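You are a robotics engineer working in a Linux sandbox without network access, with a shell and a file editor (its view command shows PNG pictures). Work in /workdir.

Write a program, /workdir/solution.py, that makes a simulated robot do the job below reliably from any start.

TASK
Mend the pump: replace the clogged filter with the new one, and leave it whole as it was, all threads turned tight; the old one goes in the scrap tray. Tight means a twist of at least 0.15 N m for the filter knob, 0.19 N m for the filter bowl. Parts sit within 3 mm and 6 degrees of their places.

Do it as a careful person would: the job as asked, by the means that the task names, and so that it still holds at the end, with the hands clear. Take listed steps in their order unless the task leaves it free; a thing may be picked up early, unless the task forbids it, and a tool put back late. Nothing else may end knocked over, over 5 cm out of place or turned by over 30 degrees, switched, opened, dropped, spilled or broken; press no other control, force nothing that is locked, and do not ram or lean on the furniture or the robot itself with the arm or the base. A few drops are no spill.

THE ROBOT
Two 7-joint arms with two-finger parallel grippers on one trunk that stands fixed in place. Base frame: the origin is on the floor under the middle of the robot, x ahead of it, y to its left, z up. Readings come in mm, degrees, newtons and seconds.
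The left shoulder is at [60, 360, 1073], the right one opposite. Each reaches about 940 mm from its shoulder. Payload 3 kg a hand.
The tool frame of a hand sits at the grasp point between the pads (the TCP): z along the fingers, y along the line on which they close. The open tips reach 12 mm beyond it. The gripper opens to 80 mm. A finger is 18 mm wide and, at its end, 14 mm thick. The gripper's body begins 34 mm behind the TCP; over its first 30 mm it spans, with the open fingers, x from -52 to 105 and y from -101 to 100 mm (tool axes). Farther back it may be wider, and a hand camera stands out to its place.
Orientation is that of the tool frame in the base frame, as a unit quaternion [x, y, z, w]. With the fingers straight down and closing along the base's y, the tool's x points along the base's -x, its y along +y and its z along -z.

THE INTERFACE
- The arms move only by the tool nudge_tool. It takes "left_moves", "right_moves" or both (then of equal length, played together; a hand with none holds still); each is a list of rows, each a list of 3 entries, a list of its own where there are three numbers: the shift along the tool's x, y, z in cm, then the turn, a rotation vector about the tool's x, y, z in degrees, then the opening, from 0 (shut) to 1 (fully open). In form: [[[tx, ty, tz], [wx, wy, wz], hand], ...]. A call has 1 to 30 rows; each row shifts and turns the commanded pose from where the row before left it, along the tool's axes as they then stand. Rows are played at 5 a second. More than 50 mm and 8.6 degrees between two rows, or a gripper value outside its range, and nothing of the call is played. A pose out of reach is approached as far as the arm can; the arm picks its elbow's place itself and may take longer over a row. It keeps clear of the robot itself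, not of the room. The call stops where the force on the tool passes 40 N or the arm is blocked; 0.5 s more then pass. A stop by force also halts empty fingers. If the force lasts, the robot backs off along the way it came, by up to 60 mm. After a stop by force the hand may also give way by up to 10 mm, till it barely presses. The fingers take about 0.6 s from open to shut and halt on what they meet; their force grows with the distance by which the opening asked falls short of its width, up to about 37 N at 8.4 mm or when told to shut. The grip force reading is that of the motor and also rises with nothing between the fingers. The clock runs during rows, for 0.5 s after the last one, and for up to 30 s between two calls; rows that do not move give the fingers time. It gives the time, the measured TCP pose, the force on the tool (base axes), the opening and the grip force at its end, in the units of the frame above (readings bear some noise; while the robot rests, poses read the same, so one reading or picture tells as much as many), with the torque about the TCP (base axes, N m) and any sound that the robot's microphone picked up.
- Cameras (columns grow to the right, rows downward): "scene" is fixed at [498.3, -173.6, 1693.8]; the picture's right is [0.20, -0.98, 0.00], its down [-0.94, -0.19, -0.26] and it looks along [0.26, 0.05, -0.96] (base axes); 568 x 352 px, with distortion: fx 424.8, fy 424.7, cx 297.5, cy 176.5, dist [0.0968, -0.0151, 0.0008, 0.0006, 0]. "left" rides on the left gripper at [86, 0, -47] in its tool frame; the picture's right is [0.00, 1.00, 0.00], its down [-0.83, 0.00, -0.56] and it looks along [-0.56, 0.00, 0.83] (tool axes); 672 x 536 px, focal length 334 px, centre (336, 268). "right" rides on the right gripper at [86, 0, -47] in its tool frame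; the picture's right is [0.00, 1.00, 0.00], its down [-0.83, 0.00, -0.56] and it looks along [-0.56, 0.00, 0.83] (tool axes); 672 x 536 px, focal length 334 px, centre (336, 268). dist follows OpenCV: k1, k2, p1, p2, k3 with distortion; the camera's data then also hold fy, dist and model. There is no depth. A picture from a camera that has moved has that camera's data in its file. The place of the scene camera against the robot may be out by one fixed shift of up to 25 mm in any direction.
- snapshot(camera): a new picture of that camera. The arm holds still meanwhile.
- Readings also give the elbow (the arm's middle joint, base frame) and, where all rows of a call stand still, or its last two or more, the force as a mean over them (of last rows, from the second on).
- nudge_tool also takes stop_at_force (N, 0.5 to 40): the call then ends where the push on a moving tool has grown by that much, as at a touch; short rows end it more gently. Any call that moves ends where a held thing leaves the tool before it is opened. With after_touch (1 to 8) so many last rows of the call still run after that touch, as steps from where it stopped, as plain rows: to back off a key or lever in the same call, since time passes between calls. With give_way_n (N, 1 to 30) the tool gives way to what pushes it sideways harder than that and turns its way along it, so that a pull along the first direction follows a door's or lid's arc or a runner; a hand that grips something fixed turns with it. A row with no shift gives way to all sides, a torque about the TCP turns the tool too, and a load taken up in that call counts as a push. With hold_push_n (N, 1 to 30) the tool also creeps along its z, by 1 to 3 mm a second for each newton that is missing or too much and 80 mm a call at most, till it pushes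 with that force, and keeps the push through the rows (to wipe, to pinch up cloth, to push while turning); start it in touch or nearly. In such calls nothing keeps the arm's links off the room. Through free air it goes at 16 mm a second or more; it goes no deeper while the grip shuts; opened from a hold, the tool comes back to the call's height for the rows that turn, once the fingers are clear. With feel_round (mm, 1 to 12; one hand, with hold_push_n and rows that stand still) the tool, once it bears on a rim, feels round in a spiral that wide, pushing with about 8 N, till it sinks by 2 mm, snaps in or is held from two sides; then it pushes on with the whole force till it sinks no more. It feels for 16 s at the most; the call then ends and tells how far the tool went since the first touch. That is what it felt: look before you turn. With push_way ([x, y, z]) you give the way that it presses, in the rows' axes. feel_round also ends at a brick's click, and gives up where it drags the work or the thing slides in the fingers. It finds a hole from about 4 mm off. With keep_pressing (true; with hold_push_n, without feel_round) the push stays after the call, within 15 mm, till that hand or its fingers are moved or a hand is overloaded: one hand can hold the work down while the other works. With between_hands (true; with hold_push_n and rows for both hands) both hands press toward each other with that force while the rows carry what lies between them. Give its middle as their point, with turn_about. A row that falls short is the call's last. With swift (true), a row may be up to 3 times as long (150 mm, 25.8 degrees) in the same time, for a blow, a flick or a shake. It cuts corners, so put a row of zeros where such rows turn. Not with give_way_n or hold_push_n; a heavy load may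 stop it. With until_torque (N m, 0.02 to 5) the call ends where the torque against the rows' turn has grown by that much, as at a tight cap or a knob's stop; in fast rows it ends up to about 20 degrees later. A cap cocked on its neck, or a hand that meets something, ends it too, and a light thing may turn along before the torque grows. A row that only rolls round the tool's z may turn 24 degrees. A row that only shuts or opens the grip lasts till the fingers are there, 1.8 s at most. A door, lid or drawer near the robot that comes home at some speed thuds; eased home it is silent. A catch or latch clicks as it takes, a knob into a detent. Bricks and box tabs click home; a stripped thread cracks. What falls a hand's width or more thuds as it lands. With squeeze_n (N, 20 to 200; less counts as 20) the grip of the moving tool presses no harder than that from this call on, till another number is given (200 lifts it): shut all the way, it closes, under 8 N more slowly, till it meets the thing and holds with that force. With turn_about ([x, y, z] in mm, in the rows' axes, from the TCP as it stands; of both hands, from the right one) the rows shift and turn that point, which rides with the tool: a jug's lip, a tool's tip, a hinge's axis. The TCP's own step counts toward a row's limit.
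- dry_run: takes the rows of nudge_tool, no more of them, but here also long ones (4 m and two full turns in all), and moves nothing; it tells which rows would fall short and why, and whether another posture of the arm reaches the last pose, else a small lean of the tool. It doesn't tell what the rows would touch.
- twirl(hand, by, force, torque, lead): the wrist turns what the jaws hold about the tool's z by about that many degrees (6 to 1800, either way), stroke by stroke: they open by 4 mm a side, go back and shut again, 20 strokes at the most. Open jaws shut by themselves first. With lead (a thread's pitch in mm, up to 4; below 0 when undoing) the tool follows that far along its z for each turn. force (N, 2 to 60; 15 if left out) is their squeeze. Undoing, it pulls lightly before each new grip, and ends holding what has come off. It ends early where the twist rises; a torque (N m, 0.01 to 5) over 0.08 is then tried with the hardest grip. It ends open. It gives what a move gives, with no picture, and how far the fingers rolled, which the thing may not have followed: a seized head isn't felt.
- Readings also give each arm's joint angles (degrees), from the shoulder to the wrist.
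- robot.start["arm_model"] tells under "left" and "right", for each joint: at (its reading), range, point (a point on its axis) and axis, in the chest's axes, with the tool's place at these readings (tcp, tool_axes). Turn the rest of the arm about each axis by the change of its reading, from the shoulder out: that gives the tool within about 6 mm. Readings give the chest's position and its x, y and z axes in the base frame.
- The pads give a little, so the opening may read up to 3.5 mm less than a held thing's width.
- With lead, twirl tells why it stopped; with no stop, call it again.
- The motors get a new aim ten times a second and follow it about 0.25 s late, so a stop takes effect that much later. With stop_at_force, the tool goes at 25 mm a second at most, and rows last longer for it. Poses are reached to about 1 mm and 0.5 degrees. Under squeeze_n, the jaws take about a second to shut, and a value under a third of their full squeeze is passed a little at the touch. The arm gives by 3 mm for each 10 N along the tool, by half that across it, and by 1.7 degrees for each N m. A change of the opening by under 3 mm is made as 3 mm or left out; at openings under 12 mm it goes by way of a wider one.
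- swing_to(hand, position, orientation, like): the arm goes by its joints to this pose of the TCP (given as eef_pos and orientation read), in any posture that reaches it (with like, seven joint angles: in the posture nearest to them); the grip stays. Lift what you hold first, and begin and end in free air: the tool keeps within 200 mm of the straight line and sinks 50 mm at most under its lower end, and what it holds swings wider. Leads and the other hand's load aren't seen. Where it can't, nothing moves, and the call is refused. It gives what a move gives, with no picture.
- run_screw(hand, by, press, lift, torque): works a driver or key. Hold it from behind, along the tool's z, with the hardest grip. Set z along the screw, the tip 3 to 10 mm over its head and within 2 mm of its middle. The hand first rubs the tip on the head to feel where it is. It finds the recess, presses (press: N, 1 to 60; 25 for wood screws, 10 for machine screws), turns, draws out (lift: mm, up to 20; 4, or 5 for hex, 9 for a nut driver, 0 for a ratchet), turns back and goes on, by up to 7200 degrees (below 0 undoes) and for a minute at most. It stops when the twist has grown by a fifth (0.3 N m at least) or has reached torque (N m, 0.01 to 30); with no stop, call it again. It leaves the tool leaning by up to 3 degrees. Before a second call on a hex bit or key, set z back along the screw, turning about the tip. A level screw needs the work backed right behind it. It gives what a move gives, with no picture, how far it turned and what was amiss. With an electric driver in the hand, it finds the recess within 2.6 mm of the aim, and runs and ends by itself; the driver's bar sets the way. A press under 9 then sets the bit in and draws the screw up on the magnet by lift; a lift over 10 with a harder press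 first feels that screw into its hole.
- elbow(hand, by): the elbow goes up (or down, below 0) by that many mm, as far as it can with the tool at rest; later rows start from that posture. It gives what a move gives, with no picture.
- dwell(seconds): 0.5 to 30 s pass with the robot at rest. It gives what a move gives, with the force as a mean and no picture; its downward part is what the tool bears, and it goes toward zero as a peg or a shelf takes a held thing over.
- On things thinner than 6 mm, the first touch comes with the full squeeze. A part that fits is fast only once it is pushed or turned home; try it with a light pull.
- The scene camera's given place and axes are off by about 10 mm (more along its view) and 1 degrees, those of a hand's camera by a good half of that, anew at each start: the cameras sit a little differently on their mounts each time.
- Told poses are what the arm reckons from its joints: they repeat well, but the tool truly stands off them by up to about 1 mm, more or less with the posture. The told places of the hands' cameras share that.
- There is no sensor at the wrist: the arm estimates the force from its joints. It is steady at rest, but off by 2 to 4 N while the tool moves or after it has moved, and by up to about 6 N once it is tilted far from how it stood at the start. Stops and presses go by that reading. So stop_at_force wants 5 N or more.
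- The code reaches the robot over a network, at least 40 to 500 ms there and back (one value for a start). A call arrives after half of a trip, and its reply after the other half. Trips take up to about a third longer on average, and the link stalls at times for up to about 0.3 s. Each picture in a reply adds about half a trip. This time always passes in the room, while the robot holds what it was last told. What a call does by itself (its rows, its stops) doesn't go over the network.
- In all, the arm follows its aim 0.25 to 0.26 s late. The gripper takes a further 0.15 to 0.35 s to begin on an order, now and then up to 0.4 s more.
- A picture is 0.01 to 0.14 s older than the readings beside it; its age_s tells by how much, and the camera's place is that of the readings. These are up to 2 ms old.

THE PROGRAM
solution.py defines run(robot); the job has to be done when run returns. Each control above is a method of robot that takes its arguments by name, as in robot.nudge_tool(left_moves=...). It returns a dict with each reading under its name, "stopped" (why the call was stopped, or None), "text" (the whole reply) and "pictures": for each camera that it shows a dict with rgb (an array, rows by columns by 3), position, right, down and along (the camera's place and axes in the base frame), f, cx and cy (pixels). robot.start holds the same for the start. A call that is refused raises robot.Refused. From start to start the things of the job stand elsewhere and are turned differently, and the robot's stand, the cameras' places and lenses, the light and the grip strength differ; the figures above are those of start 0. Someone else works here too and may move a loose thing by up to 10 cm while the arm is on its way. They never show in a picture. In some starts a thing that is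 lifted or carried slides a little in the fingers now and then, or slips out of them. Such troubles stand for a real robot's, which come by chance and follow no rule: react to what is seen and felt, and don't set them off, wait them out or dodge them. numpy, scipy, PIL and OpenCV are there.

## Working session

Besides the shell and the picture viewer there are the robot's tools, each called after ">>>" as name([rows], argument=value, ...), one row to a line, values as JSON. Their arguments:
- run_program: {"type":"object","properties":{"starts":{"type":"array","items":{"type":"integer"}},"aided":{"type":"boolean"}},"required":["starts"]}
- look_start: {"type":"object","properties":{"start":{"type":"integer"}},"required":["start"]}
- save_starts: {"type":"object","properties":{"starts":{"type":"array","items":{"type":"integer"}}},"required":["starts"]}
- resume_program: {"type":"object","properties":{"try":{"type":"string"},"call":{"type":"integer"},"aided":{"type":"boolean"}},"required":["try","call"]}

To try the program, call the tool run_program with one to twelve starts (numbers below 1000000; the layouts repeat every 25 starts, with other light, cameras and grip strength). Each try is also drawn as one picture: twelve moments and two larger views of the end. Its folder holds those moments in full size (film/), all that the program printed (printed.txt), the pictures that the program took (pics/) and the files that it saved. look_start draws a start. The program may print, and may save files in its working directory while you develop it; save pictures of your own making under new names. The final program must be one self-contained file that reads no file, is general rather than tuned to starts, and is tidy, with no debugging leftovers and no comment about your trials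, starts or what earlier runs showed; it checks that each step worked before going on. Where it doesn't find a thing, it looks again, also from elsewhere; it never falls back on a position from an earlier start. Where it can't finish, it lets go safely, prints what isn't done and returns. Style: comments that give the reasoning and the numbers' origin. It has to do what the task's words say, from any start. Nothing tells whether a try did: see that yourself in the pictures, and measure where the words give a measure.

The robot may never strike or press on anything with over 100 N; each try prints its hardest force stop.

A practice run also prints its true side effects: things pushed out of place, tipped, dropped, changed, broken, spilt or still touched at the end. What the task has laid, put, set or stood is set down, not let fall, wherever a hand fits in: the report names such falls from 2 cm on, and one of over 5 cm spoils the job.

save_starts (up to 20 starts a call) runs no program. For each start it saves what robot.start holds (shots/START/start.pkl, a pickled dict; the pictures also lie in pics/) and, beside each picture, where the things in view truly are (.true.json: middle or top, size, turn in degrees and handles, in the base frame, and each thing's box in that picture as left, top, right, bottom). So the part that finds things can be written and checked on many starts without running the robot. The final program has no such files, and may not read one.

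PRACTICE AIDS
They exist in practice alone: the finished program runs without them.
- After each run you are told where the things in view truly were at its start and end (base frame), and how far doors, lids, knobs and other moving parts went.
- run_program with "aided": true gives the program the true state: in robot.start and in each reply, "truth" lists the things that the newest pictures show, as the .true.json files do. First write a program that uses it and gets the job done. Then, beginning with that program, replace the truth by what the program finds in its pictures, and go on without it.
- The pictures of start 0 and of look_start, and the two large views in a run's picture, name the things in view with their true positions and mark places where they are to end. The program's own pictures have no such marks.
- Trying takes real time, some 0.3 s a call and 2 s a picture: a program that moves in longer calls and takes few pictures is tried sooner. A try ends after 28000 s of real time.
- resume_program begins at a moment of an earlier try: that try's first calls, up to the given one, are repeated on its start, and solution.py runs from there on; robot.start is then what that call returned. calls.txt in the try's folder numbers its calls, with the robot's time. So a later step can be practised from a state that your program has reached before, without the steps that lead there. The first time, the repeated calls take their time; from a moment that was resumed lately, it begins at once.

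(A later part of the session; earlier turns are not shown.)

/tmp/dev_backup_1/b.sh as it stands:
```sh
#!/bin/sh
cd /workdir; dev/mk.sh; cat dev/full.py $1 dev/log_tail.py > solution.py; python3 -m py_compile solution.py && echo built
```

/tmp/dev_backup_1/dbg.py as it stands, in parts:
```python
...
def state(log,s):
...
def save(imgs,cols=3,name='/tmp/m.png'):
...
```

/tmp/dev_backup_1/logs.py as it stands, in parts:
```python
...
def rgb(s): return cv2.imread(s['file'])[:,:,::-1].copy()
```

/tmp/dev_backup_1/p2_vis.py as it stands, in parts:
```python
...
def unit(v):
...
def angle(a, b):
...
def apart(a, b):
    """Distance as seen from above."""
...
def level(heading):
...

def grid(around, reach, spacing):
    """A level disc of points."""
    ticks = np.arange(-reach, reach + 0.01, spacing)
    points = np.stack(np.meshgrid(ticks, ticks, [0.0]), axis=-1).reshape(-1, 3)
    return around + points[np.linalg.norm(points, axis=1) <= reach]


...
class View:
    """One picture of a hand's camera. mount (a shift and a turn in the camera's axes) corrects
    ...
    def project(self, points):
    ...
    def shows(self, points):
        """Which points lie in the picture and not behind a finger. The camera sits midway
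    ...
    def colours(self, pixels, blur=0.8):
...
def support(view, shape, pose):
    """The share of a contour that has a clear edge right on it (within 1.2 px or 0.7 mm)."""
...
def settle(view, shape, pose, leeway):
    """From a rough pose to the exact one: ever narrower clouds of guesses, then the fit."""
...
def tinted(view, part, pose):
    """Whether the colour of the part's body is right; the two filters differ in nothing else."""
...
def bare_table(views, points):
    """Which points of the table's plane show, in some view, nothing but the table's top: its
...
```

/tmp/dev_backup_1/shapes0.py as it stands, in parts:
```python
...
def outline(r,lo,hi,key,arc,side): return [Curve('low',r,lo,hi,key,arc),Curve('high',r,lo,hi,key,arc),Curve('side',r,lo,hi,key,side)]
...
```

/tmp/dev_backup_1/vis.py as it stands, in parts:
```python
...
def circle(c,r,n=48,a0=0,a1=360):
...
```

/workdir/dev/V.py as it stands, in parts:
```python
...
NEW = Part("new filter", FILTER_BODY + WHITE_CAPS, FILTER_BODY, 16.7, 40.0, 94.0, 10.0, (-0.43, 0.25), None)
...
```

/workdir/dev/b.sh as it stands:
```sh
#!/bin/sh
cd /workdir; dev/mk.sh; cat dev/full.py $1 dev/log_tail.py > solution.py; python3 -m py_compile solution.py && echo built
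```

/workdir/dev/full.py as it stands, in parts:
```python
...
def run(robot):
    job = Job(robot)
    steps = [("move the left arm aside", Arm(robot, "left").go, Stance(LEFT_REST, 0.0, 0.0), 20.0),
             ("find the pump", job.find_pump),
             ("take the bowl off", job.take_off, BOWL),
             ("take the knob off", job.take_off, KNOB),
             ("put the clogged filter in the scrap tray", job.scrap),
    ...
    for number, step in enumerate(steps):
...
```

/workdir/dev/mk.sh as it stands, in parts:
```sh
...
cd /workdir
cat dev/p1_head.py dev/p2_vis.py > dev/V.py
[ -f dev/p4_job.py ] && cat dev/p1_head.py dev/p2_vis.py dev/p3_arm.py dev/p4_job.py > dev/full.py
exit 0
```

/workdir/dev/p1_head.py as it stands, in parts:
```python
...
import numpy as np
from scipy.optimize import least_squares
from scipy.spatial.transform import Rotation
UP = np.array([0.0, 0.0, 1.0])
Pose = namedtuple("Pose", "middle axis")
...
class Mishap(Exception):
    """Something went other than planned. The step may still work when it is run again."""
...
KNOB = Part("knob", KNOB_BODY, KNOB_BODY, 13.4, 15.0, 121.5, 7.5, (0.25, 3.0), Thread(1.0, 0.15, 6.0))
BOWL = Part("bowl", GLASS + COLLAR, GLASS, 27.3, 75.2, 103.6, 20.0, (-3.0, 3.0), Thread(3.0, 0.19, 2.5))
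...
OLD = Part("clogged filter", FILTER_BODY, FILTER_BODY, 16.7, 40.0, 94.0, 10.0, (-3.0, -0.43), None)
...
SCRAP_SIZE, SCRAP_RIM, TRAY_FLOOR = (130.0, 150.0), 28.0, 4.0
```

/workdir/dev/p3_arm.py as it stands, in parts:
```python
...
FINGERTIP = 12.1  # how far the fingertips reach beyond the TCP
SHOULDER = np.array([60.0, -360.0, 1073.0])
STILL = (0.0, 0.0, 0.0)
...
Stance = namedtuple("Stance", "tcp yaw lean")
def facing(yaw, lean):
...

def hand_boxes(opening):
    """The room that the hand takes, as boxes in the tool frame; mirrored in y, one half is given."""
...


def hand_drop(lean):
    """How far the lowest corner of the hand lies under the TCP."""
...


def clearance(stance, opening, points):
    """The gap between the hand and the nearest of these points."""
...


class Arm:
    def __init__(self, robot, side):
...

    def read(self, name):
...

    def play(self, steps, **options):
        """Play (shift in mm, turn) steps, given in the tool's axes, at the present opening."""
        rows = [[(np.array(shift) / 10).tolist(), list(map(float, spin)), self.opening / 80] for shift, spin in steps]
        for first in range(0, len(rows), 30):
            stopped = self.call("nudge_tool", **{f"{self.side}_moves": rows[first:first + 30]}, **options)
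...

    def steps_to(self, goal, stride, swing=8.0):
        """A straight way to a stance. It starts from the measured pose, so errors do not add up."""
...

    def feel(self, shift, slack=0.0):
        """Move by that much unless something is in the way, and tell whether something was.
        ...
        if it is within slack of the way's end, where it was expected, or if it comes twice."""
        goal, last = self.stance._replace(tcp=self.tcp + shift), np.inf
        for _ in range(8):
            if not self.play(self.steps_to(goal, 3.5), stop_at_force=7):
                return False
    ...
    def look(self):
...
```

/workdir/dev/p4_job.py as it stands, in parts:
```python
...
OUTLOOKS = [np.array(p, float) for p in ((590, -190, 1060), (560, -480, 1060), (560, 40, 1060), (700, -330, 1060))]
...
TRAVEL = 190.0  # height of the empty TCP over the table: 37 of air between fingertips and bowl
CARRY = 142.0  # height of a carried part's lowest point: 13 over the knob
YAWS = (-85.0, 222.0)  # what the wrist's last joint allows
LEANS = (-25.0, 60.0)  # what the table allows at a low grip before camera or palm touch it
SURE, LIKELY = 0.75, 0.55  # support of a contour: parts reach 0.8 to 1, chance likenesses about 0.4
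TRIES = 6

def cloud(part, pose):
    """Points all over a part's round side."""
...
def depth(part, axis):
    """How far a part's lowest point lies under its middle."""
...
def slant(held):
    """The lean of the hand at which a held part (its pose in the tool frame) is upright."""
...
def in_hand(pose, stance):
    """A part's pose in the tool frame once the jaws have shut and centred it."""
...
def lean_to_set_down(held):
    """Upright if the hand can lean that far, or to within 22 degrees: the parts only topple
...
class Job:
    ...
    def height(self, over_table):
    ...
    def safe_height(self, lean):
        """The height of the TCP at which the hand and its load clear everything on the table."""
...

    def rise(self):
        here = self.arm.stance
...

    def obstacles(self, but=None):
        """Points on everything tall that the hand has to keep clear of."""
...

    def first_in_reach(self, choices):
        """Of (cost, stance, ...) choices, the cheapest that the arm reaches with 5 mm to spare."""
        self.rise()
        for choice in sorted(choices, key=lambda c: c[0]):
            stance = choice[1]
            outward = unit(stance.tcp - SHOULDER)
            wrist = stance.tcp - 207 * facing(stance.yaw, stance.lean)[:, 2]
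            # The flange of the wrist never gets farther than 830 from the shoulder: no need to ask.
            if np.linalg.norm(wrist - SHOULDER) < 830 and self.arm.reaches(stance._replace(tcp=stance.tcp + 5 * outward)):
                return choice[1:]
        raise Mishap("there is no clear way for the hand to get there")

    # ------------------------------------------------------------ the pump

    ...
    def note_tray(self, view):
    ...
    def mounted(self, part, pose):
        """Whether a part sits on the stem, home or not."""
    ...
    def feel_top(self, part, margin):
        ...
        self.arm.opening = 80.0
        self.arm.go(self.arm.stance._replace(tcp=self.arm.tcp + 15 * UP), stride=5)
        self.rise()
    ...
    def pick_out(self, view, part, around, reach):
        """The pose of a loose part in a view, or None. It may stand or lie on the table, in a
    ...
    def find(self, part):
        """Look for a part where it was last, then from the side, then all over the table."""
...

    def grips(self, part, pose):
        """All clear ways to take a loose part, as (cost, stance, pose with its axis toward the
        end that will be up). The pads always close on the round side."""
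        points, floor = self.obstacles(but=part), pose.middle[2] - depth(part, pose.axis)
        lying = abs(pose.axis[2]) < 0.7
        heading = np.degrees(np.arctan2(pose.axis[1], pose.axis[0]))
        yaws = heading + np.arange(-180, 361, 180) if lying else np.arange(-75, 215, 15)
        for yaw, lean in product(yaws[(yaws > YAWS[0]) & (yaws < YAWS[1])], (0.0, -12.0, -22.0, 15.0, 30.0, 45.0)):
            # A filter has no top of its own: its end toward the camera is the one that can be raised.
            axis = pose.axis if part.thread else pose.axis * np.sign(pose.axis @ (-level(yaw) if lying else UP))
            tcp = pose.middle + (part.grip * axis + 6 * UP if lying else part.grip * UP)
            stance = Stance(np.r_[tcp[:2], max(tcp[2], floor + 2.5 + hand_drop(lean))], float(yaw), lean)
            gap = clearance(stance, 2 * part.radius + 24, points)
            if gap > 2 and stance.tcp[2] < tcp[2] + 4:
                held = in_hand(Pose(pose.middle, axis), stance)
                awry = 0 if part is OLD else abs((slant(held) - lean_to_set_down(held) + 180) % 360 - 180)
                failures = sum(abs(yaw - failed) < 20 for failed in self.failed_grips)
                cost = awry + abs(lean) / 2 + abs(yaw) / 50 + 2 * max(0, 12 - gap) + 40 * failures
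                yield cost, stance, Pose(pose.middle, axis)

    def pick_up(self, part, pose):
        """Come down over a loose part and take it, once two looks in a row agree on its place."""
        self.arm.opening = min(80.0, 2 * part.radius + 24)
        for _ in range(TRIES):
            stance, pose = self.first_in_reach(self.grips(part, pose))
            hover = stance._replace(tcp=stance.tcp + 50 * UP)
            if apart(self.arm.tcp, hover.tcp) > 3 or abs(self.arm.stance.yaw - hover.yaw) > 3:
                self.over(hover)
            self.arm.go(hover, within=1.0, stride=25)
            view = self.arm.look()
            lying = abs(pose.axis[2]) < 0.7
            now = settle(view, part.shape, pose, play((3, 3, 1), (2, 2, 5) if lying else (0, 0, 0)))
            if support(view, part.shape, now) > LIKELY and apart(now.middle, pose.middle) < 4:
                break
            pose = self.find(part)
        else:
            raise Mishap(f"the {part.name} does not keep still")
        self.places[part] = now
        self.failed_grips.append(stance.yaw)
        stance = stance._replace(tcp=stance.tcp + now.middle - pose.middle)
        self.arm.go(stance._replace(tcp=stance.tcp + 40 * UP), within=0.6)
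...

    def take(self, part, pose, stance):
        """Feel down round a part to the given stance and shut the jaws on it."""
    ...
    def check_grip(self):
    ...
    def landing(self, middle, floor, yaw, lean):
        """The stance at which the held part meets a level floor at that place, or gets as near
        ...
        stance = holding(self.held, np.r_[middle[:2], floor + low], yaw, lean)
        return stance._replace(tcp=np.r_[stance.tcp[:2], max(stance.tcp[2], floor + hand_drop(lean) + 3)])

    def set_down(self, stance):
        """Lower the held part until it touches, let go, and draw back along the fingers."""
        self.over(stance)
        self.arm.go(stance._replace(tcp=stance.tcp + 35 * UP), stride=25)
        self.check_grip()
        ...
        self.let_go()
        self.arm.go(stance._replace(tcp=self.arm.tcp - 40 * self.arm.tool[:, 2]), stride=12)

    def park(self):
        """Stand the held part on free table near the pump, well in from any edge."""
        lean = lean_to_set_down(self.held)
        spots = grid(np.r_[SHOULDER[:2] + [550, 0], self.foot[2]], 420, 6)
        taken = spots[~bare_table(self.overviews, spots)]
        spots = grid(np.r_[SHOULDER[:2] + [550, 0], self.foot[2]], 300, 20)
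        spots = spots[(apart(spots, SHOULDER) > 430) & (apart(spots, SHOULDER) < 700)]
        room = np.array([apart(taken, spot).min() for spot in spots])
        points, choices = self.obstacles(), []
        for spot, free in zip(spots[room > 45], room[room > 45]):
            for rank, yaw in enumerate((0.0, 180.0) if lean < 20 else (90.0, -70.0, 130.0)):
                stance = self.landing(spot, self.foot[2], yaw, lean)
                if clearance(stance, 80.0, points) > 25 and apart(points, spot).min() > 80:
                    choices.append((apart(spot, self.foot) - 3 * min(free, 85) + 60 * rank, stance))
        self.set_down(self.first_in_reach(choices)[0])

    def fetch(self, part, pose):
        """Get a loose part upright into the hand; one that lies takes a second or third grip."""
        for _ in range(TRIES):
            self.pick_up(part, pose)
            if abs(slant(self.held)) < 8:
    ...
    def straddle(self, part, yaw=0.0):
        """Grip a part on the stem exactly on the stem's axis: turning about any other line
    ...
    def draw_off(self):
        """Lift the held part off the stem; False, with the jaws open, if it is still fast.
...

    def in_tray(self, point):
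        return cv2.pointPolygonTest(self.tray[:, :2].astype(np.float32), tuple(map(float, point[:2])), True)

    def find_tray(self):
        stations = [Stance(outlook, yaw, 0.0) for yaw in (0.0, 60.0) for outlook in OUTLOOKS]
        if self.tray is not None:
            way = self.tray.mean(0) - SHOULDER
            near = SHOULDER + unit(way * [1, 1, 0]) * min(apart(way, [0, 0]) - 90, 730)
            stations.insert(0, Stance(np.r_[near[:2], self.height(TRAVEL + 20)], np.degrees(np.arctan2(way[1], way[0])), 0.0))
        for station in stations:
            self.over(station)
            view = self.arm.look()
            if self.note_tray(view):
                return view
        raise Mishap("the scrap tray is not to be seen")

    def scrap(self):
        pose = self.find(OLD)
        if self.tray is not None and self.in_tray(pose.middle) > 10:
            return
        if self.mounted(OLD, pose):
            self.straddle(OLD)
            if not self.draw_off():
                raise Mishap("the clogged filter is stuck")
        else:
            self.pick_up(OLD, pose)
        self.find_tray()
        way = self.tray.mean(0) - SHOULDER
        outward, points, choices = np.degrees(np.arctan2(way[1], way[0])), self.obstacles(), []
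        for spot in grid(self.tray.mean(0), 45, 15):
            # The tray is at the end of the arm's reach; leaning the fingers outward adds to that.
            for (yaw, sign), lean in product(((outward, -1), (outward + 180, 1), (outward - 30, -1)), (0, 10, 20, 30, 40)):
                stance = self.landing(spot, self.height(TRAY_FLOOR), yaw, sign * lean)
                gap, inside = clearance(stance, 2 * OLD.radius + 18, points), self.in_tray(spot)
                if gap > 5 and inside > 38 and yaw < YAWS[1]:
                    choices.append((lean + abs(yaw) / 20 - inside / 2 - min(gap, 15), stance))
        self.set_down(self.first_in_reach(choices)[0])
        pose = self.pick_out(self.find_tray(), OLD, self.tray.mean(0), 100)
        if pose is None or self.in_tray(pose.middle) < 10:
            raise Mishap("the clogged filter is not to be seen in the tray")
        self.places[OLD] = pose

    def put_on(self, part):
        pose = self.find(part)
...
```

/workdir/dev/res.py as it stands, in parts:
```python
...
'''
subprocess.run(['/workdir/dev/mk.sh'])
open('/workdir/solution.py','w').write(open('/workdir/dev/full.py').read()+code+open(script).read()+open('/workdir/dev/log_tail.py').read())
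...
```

View /tmp/m.png

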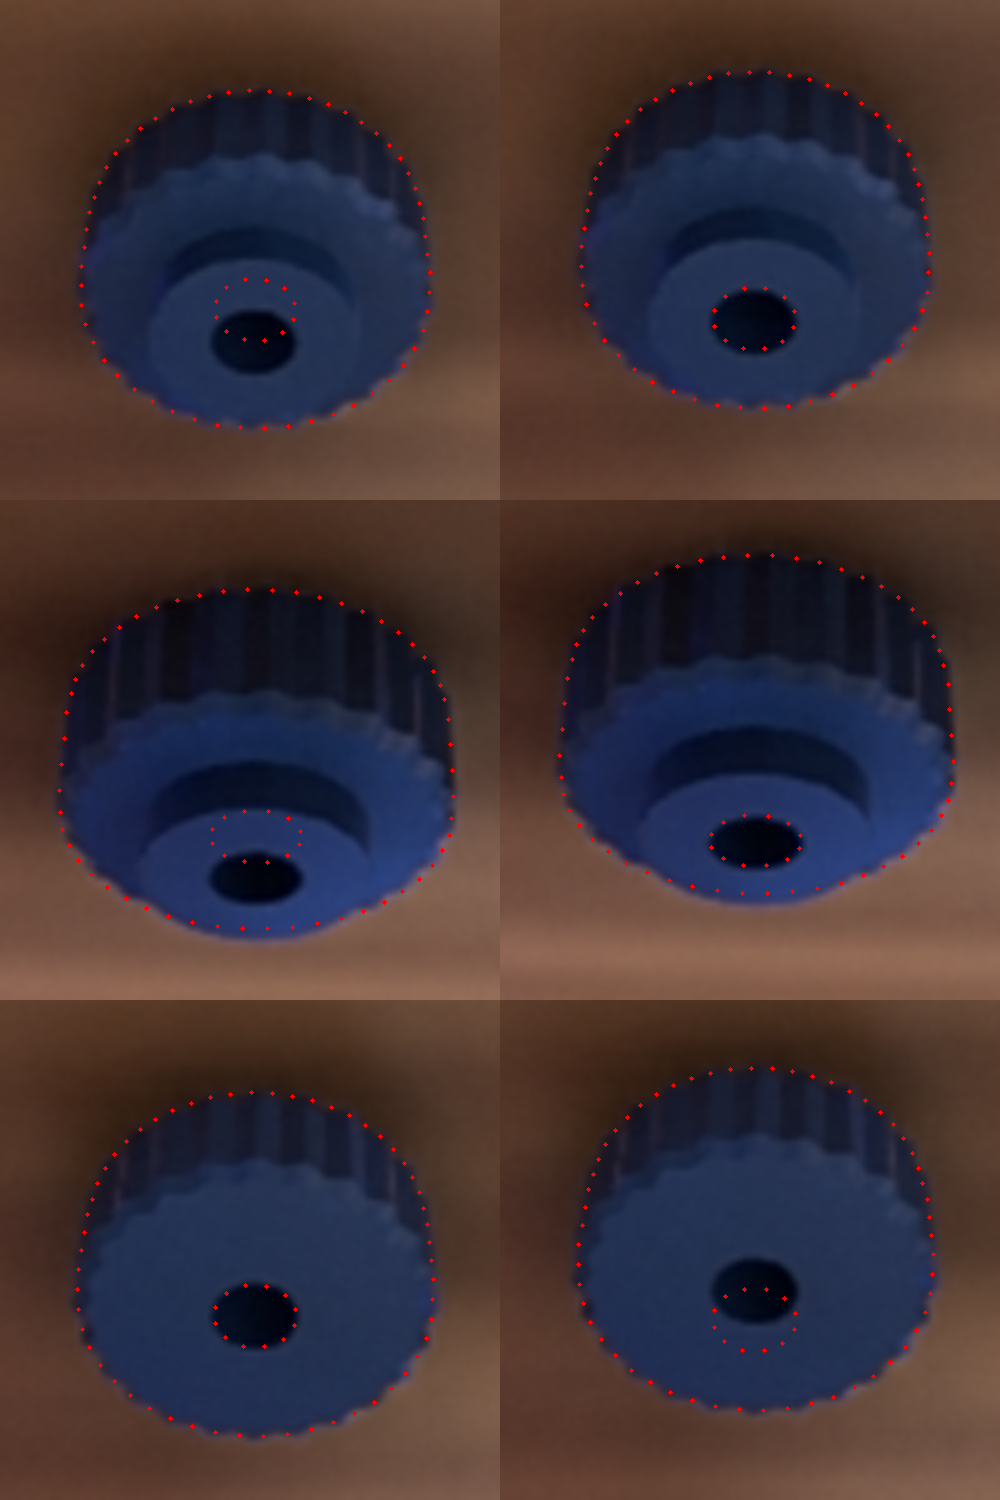

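```bash
cd /workdir; cat > dev/ed.py <<'EOF'
def edit(p, pairs):
    s=open(p).read()
    for a,b in pairs:
        assert s.count(a)==1,(s.count(a),a)
        s=s.replace(a,b)
    open(p,'w').write(s)
def between(p,start,end,new):
    s=open(p).read(); assert s.count(start)==1,(s.count(start),start); i=s.index(start); j=s.index(end,i) if end else len(s)
    open(p,'w').write(s[:i]+new+s[j:])
H,V,A,J=('/workdir/dev/'+n for n in ('p1_head.py','p2_vis.py','p3_arm.py','p4_job.py'))
EOF
cat > /tmp/e.py <<'EOF'
from ed import *
edit(H,[("from scipy.optimize","from scipy.ndimage import maximum_filter1d\nfrom scipy.optimize")])
between(A,'def hand_boxes(','def hand_drop(','''def between(start, goal, share):
    return Stance(*(a + share * (b - a) for a, b in zip(start, goal)))


def at_height(stance, z):
    return stance._replace(tcp=np.r_[stance.tcp[:2], z])


def shifted(stance, by):
    return stance._replace(tcp=stance.tcp + by)


def hand_boxes(opening):
    """The room that the hand takes, as boxes in the tool frame; mirrored in y, one half is given."""
    pad = opening / 2
    return np.array([[(-10, pad, -12), (10, pad + 18, FINGERTIP)], [(-13, pad, -34), (13, pad + 32, -12)],
                     [(-52, 0, -130), (40, 101, -34)],  # the palm
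                     [(40, 0, -90), (105, 25, -34)],  # the camera
                     [(-60, 0, -260), (60, 60, -100)]])  # the wrist


''')
between(A,'def clearance(','class Arm','''def clearance(stance, boxes, points):
    """The gap between boxes that ride with the tool and the nearest of these points."""
    local = (points - stance.tcp) @ facing(stance.yaw, stance.lean)
    local[:, 1] = abs(local[:, 1])
    return min(np.linalg.norm(np.maximum(0, np.maximum(low - local, local - high)), axis=1).min()
               for low, high in boxes)


''')
between(A,'    def steps_to(','    def feel(','''    def steps_along(self, way, stride, swing=8.0):
        """Straight legs through some stances. They start from the measured pose, so that errors
        do not add up from move to move."""
        start, tool, steps = self.stance, self.tool, []
        for goal in way:
            shift, spin = goal.tcp - start.tcp, np.hypot(goal.yaw - start.yaw, goal.lean - start.lean)
            count = int(np.ceil(max(np.linalg.norm(shift) / stride, spin / swing, 1)))
            for share in np.arange(1, count + 1) / count:
                ahead = facing(*between(start, goal, share)[1:])
                steps.append((tool.T @ shift / count, Rotation.from_matrix(tool.T @ ahead).as_rotvec(degrees=True)))
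                tool = ahead
            start = goal
        return steps

    def reaches(self, goal):
        rows = self.rows(self.steps_along([goal], 80.0, 25.0))
        return "every row is in reach" in self.robot.dry_run(**{f"{self.side}_moves": rows})["text"]

    def go(self, goal, within=2.5, stride=35.0, via=()):
        """Move through free air. A long move ends up to 2 mm off, which a second one takes out."""
        for way in ([*via, goal], [goal], [goal]):
            if self.play(self.steps_along(way, stride)):
                raise Mishap("the hand met something on its way")
            if np.linalg.norm(self.tcp - goal.tcp) < within:
                return
        if np.linalg.norm(self.tcp - goal.tcp) > max(within, 4):
            raise Mishap("the arm does not get there")

''')
between(A,'    def play(self, steps','        for first in','''    def rows(self, steps):
        return [[(np.array(shift) / 10).tolist(), list(map(float, spin)), self.opening / 80] for shift, spin in steps]

    def play(self, steps, **options):
        """Play (shift in mm, turn) steps, given in the tool's axes, at the present opening."""
        rows = self.rows(steps)
''')
edit(A,[("self.stance._replace(tcp=self.tcp + shift), np.inf","shifted(self.stance, shift), np.inf"),("self.steps_to(goal, 3.5)","self.steps_along([goal], 3.5)")])

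edit(J,[("CARRY = 142.0  # height of a carried part's lowest point: 13 over the knob\n",
"CARRY = 142.0  # height of a carried part's lowest point at the stem: 13 over the knob\nSKIM = 55.0  # and elsewhere: 11 over a filter that stands in a tray, the tallest loose thing but the bowl\n")])
between(J,'    def rise(self','    def obstacles(','''    def lowest_height(self, stance, points):
        """How low the hand and its load can come down at a stance with 13 to spare."""
        load = cloud(self.part, self.held)
        boxes = [*hand_boxes(self.arm.width), (load.min(0), load.max(0))]
        top = z = self.safe_height(stance.lean)
        while z > top - CARRY + SKIM and clearance(at_height(stance, z - 6), boxes, points) > 13:
            z -= 6
        return z

    def rise(self):
        here = self.arm.stance
        if here.tcp[2] < self.safe_height(here.lean) - 3:
            self.arm.go(at_height(here, self.safe_height(here.lean)), stride=20)
        self.check_grip()

    def over(self, goal):
        """Go to a clear height above a stance (or to the stance itself, if that is higher).
        A part is carried no higher than the things on the way ask for: one that falls far can
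        bounce off the table."""
        if self.part is None:
            self.rise()
            self.arm.go(at_height(goal, max(goal.tcp[2], self.safe_height(goal.lean))))
            return
        start, points = self.arm.stance, self.obstacles()
        count = int(max(apart(start.tcp, goal.tcp) / 15, np.hypot(goal.yaw - start.yaw, goal.lean - start.lean) / 7))
        way = [between(start, goal, share) for share in np.linspace(0, 1, count + 2)]
        heights = maximum_filter1d([self.lowest_height(stance, points) for stance in way], 3)  # corners get cut
        way = list(map(at_height, way, heights))
        self.arm.go(at_height(goal, max(goal.tcp[2], heights[-1])), stride=22, via=way[:-1])
        self.check_grip()

''')
between(J,'    def first_in_reach(','    # ------------------------------------------------------------ the pump','''    def first_in_reach(self, choices):
        """Of (cost, stance, ...) choices, the cheapest that the arm reaches with 5 to spare."""
        for _, stance, *rest in sorted(choices, key=lambda choice: choice[0]):
            # The wrist's flange, 207 behind the TCP, never gets 830 from the shoulder: no need to ask.
            wrist = stance.tcp - 207 * facing(stance.yaw, stance.lean)[:, 2]
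            if np.linalg.norm(wrist - SHOULDER) < 830:
                if self.arm.reaches(shifted(stance, 5 * unit(stance.tcp - SHOULDER))):
                    return stance, *rest
        raise Mishap("there is no clear way for the hand to get there")

''')
between(J,'    def grips(','    def take(self','''    def grips(self, part, pose):
        """All clear ways to take a loose part, as (cost, stance, pose with its axis toward the
        end that will be up). The pads always close on the round side."""
        points, boxes = self.obstacles(but=part), hand_boxes(2 * part.radius + 24)
        floor = max(pose.middle[2] - depth(part, pose.axis), self.foot[2])
        yaws = heading_of(pose.axis) + np.arange(-180, 361, 180) if lying(pose) else np.arange(-75, 215, 15)
        for yaw, lean in product(yaws[(yaws > YAWS[0]) & (yaws < YAWS[1])], (0.0, -12.0, -22.0, 15.0, 30.0, 45.0)):
            # A filter has no top of its own: its end toward the camera is the one that can be raised.
            axis = pose.axis if part.thread else pose.axis * np.sign(pose.axis @ (-level(yaw) if lying(pose) else UP))
            tcp = pose.middle + (part.grip * axis + 6 * UP if lying(pose) else part.grip * UP)
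            stance = at_height(Stance(tcp, float(yaw), lean), max(tcp[2], floor + 2.5 + hand_drop(lean)))
            gap = clearance(stance, boxes, points)
            if gap > 2 and stance.tcp[2] < tcp[2] + 4:
                held = in_hand(Pose(pose.middle, axis), stance)
                awry = 0 if part is OLD else abs((slant(held) - lean_to_set_down(held) + 180) % 360 - 180)
                failures = sum(abs(yaw - failed) < 20 for failed in self.failed_grips)
                cost = awry + abs(lean) / 2 + abs(yaw) / 50 + 2 * max(0, 12 - gap) + 40 * failures
                yield cost, stance, Pose(pose.middle, axis)

    def look_closely(self, part, pose):
        """A loose part's exact pose from just above, or None if it is no longer there. Only
        from so near can the knob's two ends be told apart for sure."""
        view, leeway = self.arm.look(), play((3, 3, 1), (2, 2, 5) if lying(pose) else STILL)
        ends = [pose.axis, -pose.axis] if part.thread else [pose.axis]
        fits = [settle(view, part.shape, Pose(pose.middle, axis), leeway) for axis in ends]
        best = max(fits, key=lambda guess: support(view, part.shape, guess))
        return best if support(view, part.shape, best) > LIKELY and tinted(view, part, best) else None

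    def pick_up(self, part, pose):
        """Come down over a loose part and take it, once two looks in a row agree on its pose."""
        self.arm.opening = min(80.0, 2 * part.radius + 24)
        for _ in range(TRIES):
            stance, pose = self.first_in_reach(self.grips(part, pose))
            self.over(shifted(stance, 50 * UP))
            self.arm.go(shifted(stance, 50 * UP), stride=25)
            now = self.look_closely(part, pose)
            if now and apart(now.middle, pose.middle) < 4 and angle(now.axis, pose.axis) < 10:
                break
            pose = now or self.find(part)
        else:
            raise Mishap(f"the {part.name} does not keep still")
        self.places[part] = now
        self.failed_grips.append(stance.yaw)
        stance = shifted(stance, now.middle - pose.middle)
        stance = at_height(stance, max(stance.tcp[2], self.height(2.5 + hand_drop(stance.lean))))
        self.arm.go(shifted(stance, 40 * UP), within=1.0)
        self.take(part, now, stance)
        self.failed_grips = []

''')
between(J,'    def park(self','    def fetch(','''    def park(self):
        """Stand the held part on free table near the pump. Above all the place is to be far in
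        from the edge, as a part that slips out can tumble a hand's length."""
        lean, work_area = lean_to_set_down(self.held), np.r_[SHOULDER[:2] + [550, 0], self.foot[2]]
        spots = grid(work_area, 480, 6)
        bare = bare_table(self.overviews, spots)
        taken, table = spots[~bare], largest_patch(spots[bare], 6)
        points, boxes, choices = self.obstacles(), hand_boxes(80.0), []
        for spot in grid(work_area, 300, 20):
            free = min(apart(taken, spot).min(), apart(points, spot).min() - 25)
            if free > 40 and 430 < apart(spot, SHOULDER) < 720:
                cost = apart(spot, self.foot) / 2 - 2 * min(inside(table, spot), 190) - min(free, 70)
                # Leaning far, the arm only reaches with the hand's back to one side.
                for rank, yaw in enumerate((0.0, 90.0, -70.0, 180.0) if lean < 20 else (90.0, -70.0, 130.0)):
                    stance = self.landing(spot, self.foot[2], yaw, lean)
                    if clearance(stance, boxes, points) > 25:
                        choices.append((cost + 20 * rank, stance))
        self.set_down(*self.first_in_reach(choices))

''')
between(J,'    def in_tray(','    def put_on(','''    def find_tray(self):
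        """Look at the scrap tray, first from near where it was last, and give that view."""
        stations = [Stance(outlook, yaw, 0.0) for yaw in (0.0, 60.0) for outlook in OUTLOOKS]
        if self.tray is not None:
            way = (self.tray.mean(0) - SHOULDER) * [1, 1, 0]
            near = Stance(SHOULDER + unit(way) * min(np.linalg.norm(way) - 90, 730), heading_of(way), 0.0)
            stations.insert(0, at_height(near, self.height(TRAVEL + 20)))
        for station in stations:
            self.over(station)
            view = self.arm.look()
            if self.note_tray(view):
                return view
        raise Mishap("the scrap tray is not to be seen")

    def scrap(self):
        """Set the clogged filter down well inside the scrap tray, and see that it is there."""
        self.find_tray()
        pose = self.find(OLD)
        if inside(self.tray, pose.middle) > 10:
            return
        if not self.mounted(OLD, pose):
            self.pick_up(OLD, pose)
        else:
            self.straddle(OLD)
            if not self.draw_off():
                raise Mishap("the clogged filter is stuck")
        outward = heading_of(self.tray.mean(0) - SHOULDER)
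        points, boxes, choices = self.obstacles(), hand_boxes(2 * OLD.radius + 18), []
        # The tray is at the end of the arm's reach; leaning the fingers outward adds to that.
        ways = (outward, -1), (outward + 180, 1), (outward - 30, -1)
        for spot, (yaw, sign), lean in product(grid(self.tray.mean(0), 45, 15), ways, range(0, 50, 10)):
            stance = self.landing(spot, self.height(TRAY_FLOOR), yaw, sign * lean)
            gap, margin = clearance(stance, boxes, points), inside(self.tray, spot)
            if gap > 5 and margin > 38 and yaw < YAWS[1]:
                choices.append((lean + abs(yaw) / 20 - margin / 2 - min(gap, 15), stance))
        self.set_down(*self.first_in_reach(choices))
        pose = self.pick_out(self.find_tray(), OLD, self.tray.mean(0), 100)
        if pose is None or inside(self.tray, pose.middle) < 10:
            raise Mishap("the clogged filter is not to be seen in the tray")
        self.places[OLD] = pose

''')
edit(J,[("def cloud(part, pose):",'''def lying(pose):
    return abs(pose.axis[2]) < 0.7


def cloud(part, pose):'''),
("        return stance._replace(tcp=np.r_[stance.tcp[:2], max(stance.tcp[2], floor + hand_drop(lean) + 3)])","        return at_height(stance, max(stance.tcp[2], floor + hand_drop(lean) + 3))"),
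("self.arm.go(stance._replace(tcp=stance.tcp + 35 * UP), stride=25)","self.arm.go(shifted(stance, 35 * UP), stride=25)"),
("self.arm.go(stance._replace(tcp=self.arm.tcp - 40 * self.arm.tool[:, 2]), stride=12)","self.arm.go(shifted(self.arm.stance, -40 * self.arm.tool[:, 2]), stride=12)"),
("self.arm.go(self.arm.stance._replace(tcp=self.arm.tcp + 15 * UP), stride=5)","self.arm.go(shifted(self.arm.stance, 15 * UP), stride=5)"),
])
edit(V,[("def grid(around",'''def heading_of(way):
    return np.degrees(np.arctan2(way[1], way[0]))


def inside(outline, point):
    """How far a point lies inside an outline as seen from above; below 0 if it lies outside."""
    return cv2.pointPolygonTest(outline[:, :2].astype(np.float32), tuple(map(float, point[:2])), True)


def largest_patch(points, spacing):
    """The convex outline of the largest connected patch among these points of a grid."""
    corner = points[:, :2].min(0)
    cells = np.round((points[:, :2] - corner) / spacing).astype(int)
    mask = np.zeros(cells.max(0)[::-1] + 1, np.uint8)
    mask[cells[:, 1], cells[:, 0]] = 1
    patch = max(cv2.findContours(mask, cv2.RETR_EXTERNAL, cv2.CHAIN_APPROX_SIMPLE)[0], key=cv2.contourArea)
    return corner + spacing * cv2.convexHull(patch)[:, 0]


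def grid(around''')])
EOF
dev/py /tmp/e.py && dev/b.sh && cat > /tmp/a.py <<'EOF'
from dbg import *
import time,glob
ims=[]
class FakeArm:
    pass
for run in ('runs/021_start17','runs/021_start15','runs/021_start9','runs/018_start3','runs/021_start18','runs/021_start1'):
    log,S=load(run)
    ov=[S[0],[s for s in S if s['tag'].startswith('survey')][0]]
    job,_=state(log,S[7])
    views=job.overviews=[View(dict(s['pic'],rgb=rgb(s)),job.arm.mount,s['p'],s['R'],s['width']) for s in ov]
    X,Y=np.meshgrid(np.arange(1050,400,-2.),np.arange(250,-850,-2.),indexing='ij')
    P=np.c_[X.ravel(),Y.ravel(),np.full(X.size,job.foot[2])]
    img=np.zeros((len(P),3))
    for v in views[::-1]:
        sh=v.shows(P); img[sh]=v.colours(v.project(P))[sh]
    img=np.clip(img.reshape(*X.shape,3)*1.3,0,255).astype(np.uint8).copy()
    def px(p): return (int((250-p[1])/2),int((1050-p[0])/2))
    job.arm.reaches=lambda s:True
    for part in (BOWL,KNOB):
        job.part=part; job.held=Pose(np.array([0,0,part.grip]),np.array([0,0,-1.]))
        def sd(st):
            cv2.circle(img,px(st.tcp),int(part.radius/2),(0,255,0),2); job.places[part]=Pose(st.tcp-part.grip*UP,UP); print(run,part.name,st)
        job.set_down=sd; t=time.time(); job.park(); print(round(time.time()-t,1))
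    ims.append(img)
save(ims,2)
EOF
dev/py /tmp/a.py
```

```text
built
runs/021_start17 bowl Stance(tcp=array([ 670. , -260. ,  797.8]), yaw=90.0, lean=0.0)
0.8
runs/021_start17 knob Stance(tcp=array([ 670. , -420. ,  755.3]), yaw=0.0, lean=0.0)
0.7
runs/021_start15 bowl Stance(tcp=array([ 650. , -440. ,  797.8]), yaw=0.0, lean=0.0)
0.6
runs/021_start15 knob Stance(tcp=array([ 670. , -600. ,  755.3]), yaw=0.0, lean=0.0)
0.5
runs/021_start9 bowl Stance(tcp=array([ 670. , -340. ,  797.9]), yaw=0.0, lean=0.0)
0.8
runs/021_start9 knob Stance(tcp=array([ 730. , -500. ,  755.4]), yaw=0.0, lean=0.0)
0.7
runs/018_start3 bowl Stance(tcp=array([ 690. , -200. ,  798.3]), yaw=0.0, lean=0.0)
0.9
runs/018_start3 knob Stance(tcp=array([ 670. , -360. ,  755.8]), yaw=0.0, lean=0.0)
0.8
runs/021_start18 bowl Stance(tcp=array([ 750. , -260. ,  798.1]), yaw=90.0, lean=0.0)
0.7
runs/021_start18 knob Stance(tcp=array([ 650. , -400. ,  755.6]), yaw=0.0, lean=0.0)
0.6
runs/021_start1 bowl Stance(tcp=array([ 710. , -380. ,  797.5]), yaw=0.0, lean=0.0)
0.7
runs/021_start1 knob Stance(tcp=array([ 710., -540.,  755.]), yaw=0.0, lean=0.0)
0.6
```

View /tmp/m.png

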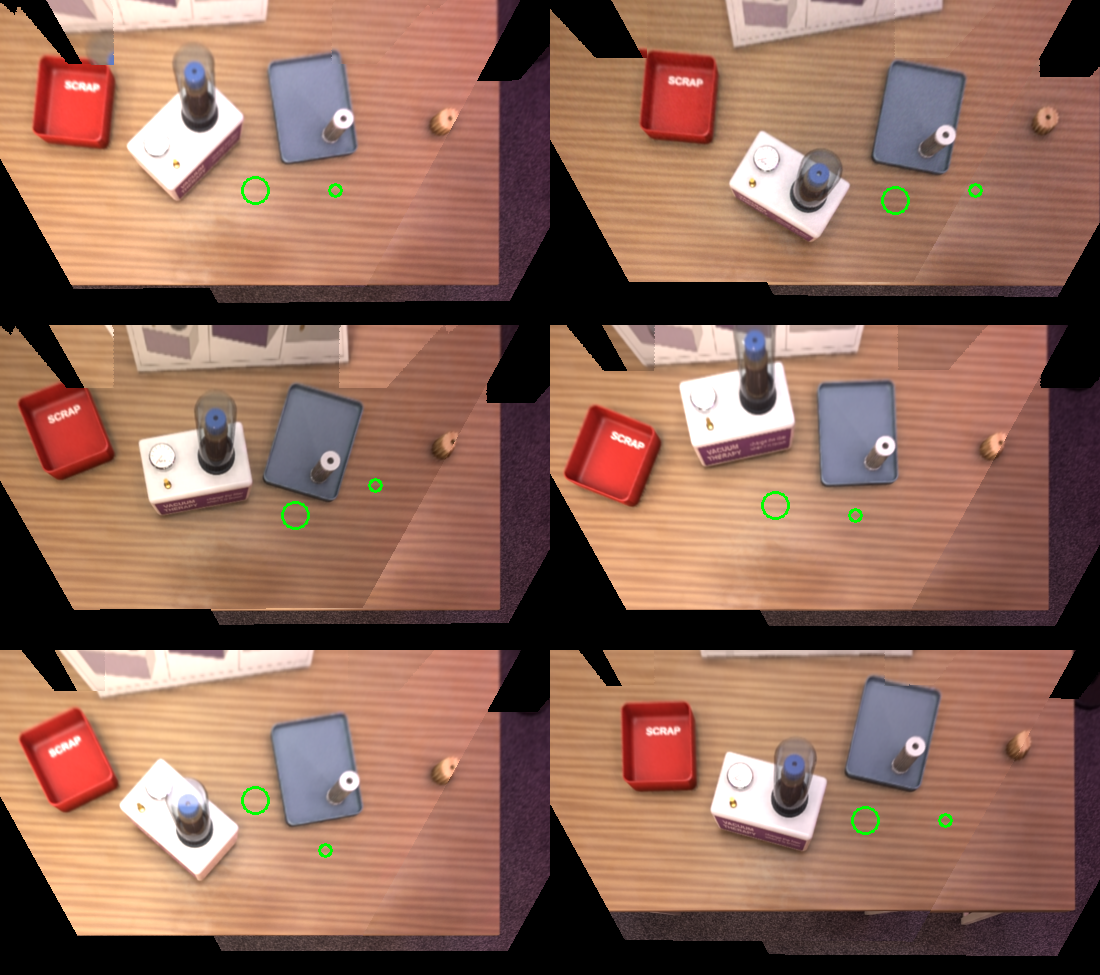

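```bash
cd /workdir; cat > /tmp/e.py <<'EOF'
from ed import *
edit(J,[('''             ("take the bowl off"''','''             ("find the new filter", job.find, NEW),
             ("take the bowl off"'''),
('''                cost = apart(spot, self.foot) / 2 - 2 * min(inside(table, spot), 190) - min(free, 70)
''','''                crowding = sum(max(0, 140 - apart(spot, pose.middle)) for pose in others)  # 140 leaves the palm free
                cost = apart(spot, self.foot) / 2 + 2 * crowding - 2 * min(inside(table, spot), 190) - min(free, 70)
'''),
('''        points, boxes, choices = self.obstacles(), hand_boxes(80.0), []
''','''        others = [pose for part, pose in self.places.items() if part is not self.part]
        points, boxes, choices = self.obstacles(), hand_boxes(80.0), []
''')])
EOF
dev/py /tmp/e.py && dev/b.sh
```

```text
built
```

>>> run_program(starts=[17,19,20,21,22,23,24,2], aided=true)

```text
start 17: the program ran to its end; ended at 856 s after 338 calls; force stops 0; side effects: none; picture: runs/023_start17/film.png
truly, at the start (base frame, mm): vacuum therapy pump middle [745.0, -132.0, 802.0], turned -45.0 degrees; filter middle [779.0, -410.0, 764.0], turned -81.0 degrees; filter knob middle [770.0, -157.0, 861.0], turned -45.0 degrees; filter bowl middle [770.0, -157.0, 844.0], turned -45.0 degrees; clogged filter middle [770.0, -157.0, 834.0], turned -45.0 degrees; scrap top [829.0, 87.0, 744.0], turned -96.0 degrees
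truly, at the end (base frame, mm): vacuum therapy pump middle [744.0, -133.0, 802.0], turned -46.0 degrees; filter middle [770.0, -159.0, 834.0], turned -75.0 degrees; filter knob middle [769.0, -159.0, 861.0], turned -171.0 degrees; filter bowl middle [769.0, -159.0, 844.0], turned -165.0 degrees; clogged filter middle [804.0, 75.0, 764.0], turned -16.0 degrees; scrap top [829.0, 87.0, 744.0], turned -96.0 degrees; spares tray middle [828.0, -372.0, 746.0], turned -81.0 degrees
Trying to screw the knob on tight: it slipped out of the fingers.
The knob took a twist of 0.30 N m.
The bowl took a twist of 0.48 N m.
Done: the filter is changed, and knob and bowl are tight.

start 19: the program ran to its end; ended at 831 s after 277 calls; force stops 0; side effects: none; picture: runs/023_start19/film.png
truly, at the start (base frame, mm): vacuum therapy pump middle [764.0, -116.0, 802.0], turned -85.0 degrees; filter middle [762.0, -350.0, 764.0], turned -99.0 degrees; filter knob middle [767.0, -152.0, 861.0], turned -85.0 degrees; filter bowl middle [767.0, -152.0, 844.0], turned -85.0 degrees; clogged filter middle [767.0, -152.0, 834.0], turned -85.0 degrees; scrap top [771.0, 93.0, 744.0], turned -56.0 degrees; scrap tray middle [771.0, 93.0, 754.0], turned -56.0 degrees
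truly, at the end (base frame, mm): vacuum therapy pump middle [763.0, -117.0, 802.0], turned -85.0 degrees; filter middle [766.0, -153.0, 834.0], turned -100.0 degrees; filter knob middle [766.0, -153.0, 861.0], turned 175.0 degrees; filter bowl middle [766.0, -153.0, 844.0], turned 102.0 degrees; clogged filter middle [756.0, 92.0, 764.0], turned -83.0 degrees; scrap top [771.0, 93.0, 744.0], turned -56.0 degrees; spares tray middle [821.0, -328.0, 746.0], turned -99.0 degrees
The knob took a twist of 0.39 N m.
The bowl took a twist of 0.39 N m.
Done: the filter is changed, and knob and bowl are tight.

start 20: the program ran to its end; ended at 836 s after 267 calls; force stops 0; side effects: none; picture: runs/023_start20/film.png
truly, at the start (base frame, mm): vacuum therapy pump middle [728.0, -140.0, 802.0], turned -101.0 degrees; filter middle [750.0, -370.0, 764.0], turned -99.0 degrees; filter knob middle [721.0, -175.0, 861.0], turned -101.0 degrees; filter bowl middle [721.0, -175.0, 844.0], turned -101.0 degrees; clogged filter middle [721.0, -175.0, 834.0], turned -101.0 degrees; scrap top [739.0, 63.0, 744.0], turned -113.0 degrees; spares tray middle [809.0, -349.0, 746.0], turned -99.0 degrees
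truly, at the end (base frame, mm): vacuum therapy pump middle [728.0, -140.0, 802.0], turned -101.0 degrees; filter middle [721.0, -176.0, 834.0], turned -100.0 degrees; filter knob middle [721.0, -176.0, 861.0], turned 149.0 degrees; filter bowl middle [721.0, -176.0, 844.0], turned 169.0 degrees; clogged filter middle [723.0, 77.0, 764.0], turned -100.0 degrees; scrap top [739.0, 63.0, 744.0], turned -113.0 degrees; spares tray middle [809.0, -349.0, 746.0], turned -99.0 degrees; scrap tray middle [739.0, 63.0, 754.0], turned -113.0 degrees
The knob took a twist of 0.44 N m.
The bowl took a twist of 0.44 N m.
Done: the filter is changed, and knob and bowl are tight.

start 21: the program ran to its end; ended at 838 s after 288 calls; force stops 0; side effects: none; picture: runs/023_start21/film.png
truly, at the start (base frame, mm): vacuum therapy pump middle [756.0, -142.0, 802.0], turned -106.0 degrees; filter middle [759.0, -407.0, 764.0], turned -73.0 degrees; filter knob middle [746.0, -177.0, 861.0], turned -106.0 degrees; filter bowl middle [746.0, -177.0, 844.0], turned -106.0 degrees; clogged filter middle [746.0, -177.0, 834.0], turned -106.0 degrees; scrap top [801.0, 88.0, 744.0], turned -66.0 degrees
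truly, at the end (base frame, mm): vacuum therapy pump middle [755.0, -143.0, 802.0], turned -108.0 degrees; filter middle [744.0, -177.0, 834.0], turned -75.0 degrees; filter knob middle [744.0, -177.0, 861.0], turned 146.0 degrees; filter bowl middle [744.0, -177.0, 844.0], turned 72.0 degrees; clogged filter middle [805.0, 92.0, 764.0], turned -75.0 degrees; scrap top [801.0, 88.0, 744.0], turned -66.0 degrees; spares tray middle [804.0, -363.0, 746.0], turned -73.0 degrees
The knob took a twist of 0.35 N m.
The bowl took a twist of 0.56 N m.
Done: the filter is changed, and knob and bowl are tight.

start 22: the program ran to its end; ended at 835 s after 275 calls; force stops 0; side effects: none; picture: runs/023_start22/film.png
truly, at the start (base frame, mm): vacuum therapy pump middle [764.0, -120.0, 802.0], turned -115.0 degrees; filter middle [776.0, -421.0, 764.0], turned -82.0 degrees; filter knob middle [749.0, -153.0, 861.0], turned -115.0 degrees; filter bowl middle [749.0, -153.0, 844.0], turned -115.0 degrees; clogged filter middle [749.0, -153.0, 834.0], turned -115.0 degrees; scrap top [776.0, 102.0, 744.0], turned -64.0 degrees; scrap tray middle [776.0, 102.0, 754.0], turned -64.0 degrees
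truly, at the end (base frame, mm): vacuum therapy pump middle [763.0, -121.0, 802.0], turned -115.0 degrees; filter middle [748.0, -153.0, 834.0], turned -80.0 degrees; filter knob middle [748.0, -153.0, 861.0], turned 146.0 degrees; filter bowl middle [748.0, -153.0, 844.0], turned 66.0 degrees; clogged filter middle [746.0, 101.0, 764.0], turned -112.0 degrees; scrap top [776.0, 102.0, 744.0], turned -64.0 degrees; spares tray middle [826.0, -383.0, 746.0], turned -82.0 degrees
The knob took a twist of 0.39 N m.
The bowl took a twist of 0.39 N m.
Done: the filter is changed, and knob and bowl are tight.

start 23: the program ran to its end; ended at 905 s after 293 calls; force stops 0; side effects: none; picture: runs/023_start23/film.png
truly, at the start (base frame, mm): vacuum therapy pump middle [765.0, -113.0, 802.0], turned -90.0 degrees; filter middle [729.0, -375.0, 764.0], turned -93.0 degrees; filter knob middle [765.0, -149.0, 861.0], turned -90.0 degrees; filter bowl middle [765.0, -149.0, 844.0], turned -90.0 degrees; clogged filter middle [765.0, -149.0, 834.0], turned -90.0 degrees; scrap top [761.0, 93.0, 744.0], turned -101.0 degrees; scrap tray middle [761.0, 93.0, 754.0], turned -101.0 degrees
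truly, at the end (base frame, mm): vacuum therapy pump middle [765.0, -114.0, 802.0], turned -91.0 degrees; filter middle [764.0, -150.0, 834.0], turned -93.0 degrees; filter knob middle [764.0, -150.0, 861.0], turned 176.0 degrees; filter bowl middle [764.0, -150.0, 844.0], turned 89.0 degrees; clogged filter middle [749.0, 92.0, 764.0], turned -88.0 degrees; scrap top [761.0, 93.0, 744.0], turned -101.0 degrees; spares tray middle [786.0, -348.0, 746.0], turned -93.0 degrees
The knob took a twist of 0.34 N m.
The bowl took a twist of 0.39 N m.
Done: the filter is changed, and knob and bowl are tight.

start 24: the program ran to its end; ended at 1054 s after 377 calls; force stops 0; side effects: none; picture: runs/023_start24/film.png
truly, at the start (base frame, mm): vacuum therapy pump middle [810.0, -133.0, 802.0], turned -114.0 degrees; filter middle [792.0, -389.0, 764.0], turned -79.0 degrees; filter knob middle [795.0, -166.0, 861.0], turned -114.0 degrees; filter bowl middle [795.0, -166.0, 844.0], turned -114.0 degrees; clogged filter middle [795.0, -166.0, 834.0], turned -114.0 degrees; scrap top [772.0, 79.0, 744.0], turned -82.0 degrees; scrap tray middle [772.0, 79.0, 754.0], turned -82.0 degrees
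truly, at the end (base frame, mm): vacuum therapy pump middle [790.0, -130.0, 802.0], turned -82.0 degrees; filter middle [795.0, -167.0, 834.0], turned -78.0 degrees; filter knob middle [795.0, -166.0, 861.0], turned 147.0 degrees; filter bowl middle [795.0, -166.0, 844.0], turned -61.0 degrees; clogged filter middle [757.0, 81.0, 764.0], turned -48.0 degrees; scrap top [772.0, 79.0, 744.0], turned -82.0 degrees; spares tray middle [840.0, -350.0, 746.0], turned -79.0 degrees
Trying to screw the knob on tight: the knob does not get tight.
The knob took a twist of 0.26 N m.
The bowl took a twist of 0.39 N m.
Done: the filter is changed, and knob and bowl are tight.

start 2: the program ran to its end; ended at 828 s after 285 calls; force stops 0; side effects: none; picture: runs/023_start2/film.png
truly, at the start (base frame, mm): vacuum therapy pump middle [684.0, -138.0, 802.0], turned -91.0 degrees; filter middle [728.0, -395.0, 764.0], turned -94.0 degrees; filter knob middle [684.0, -174.0, 861.0], turned -91.0 degrees; filter bowl middle [684.0, -174.0, 844.0], turned -91.0 degrees; clogged filter middle [684.0, -174.0, 834.0], turned -91.0 degrees; scrap top [813.0, 55.0, 744.0], turned -93.0 degrees; spares tray middle [785.0, -369.0, 746.0], turned -94.0 degrees; ribbed pale wheel middle [800.0, -630.0, 750.0], turned 9.0 degrees
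truly, at the end (base frame, mm): vacuum therapy pump middle [684.0, -139.0, 802.0], turned -91.0 degrees; filter middle [682.0, -175.0, 834.0], turned -94.0 degrees; filter knob middle [683.0, -175.0, 861.0], turned 171.0 degrees; filter bowl middle [683.0, -175.0, 844.0], turned 93.0 degrees; clogged filter middle [783.0, 57.0, 764.0], turned -62.0 degrees; scrap top [813.0, 55.0, 744.0], turned -93.0 degrees; spares tray middle [785.0, -369.0, 746.0], turned -94.0 degrees
The knob took a twist of 0.35 N m.
The bowl took a twist of 0.41 N m.
Done: the filter is changed, and knob and bowl are tight.
```

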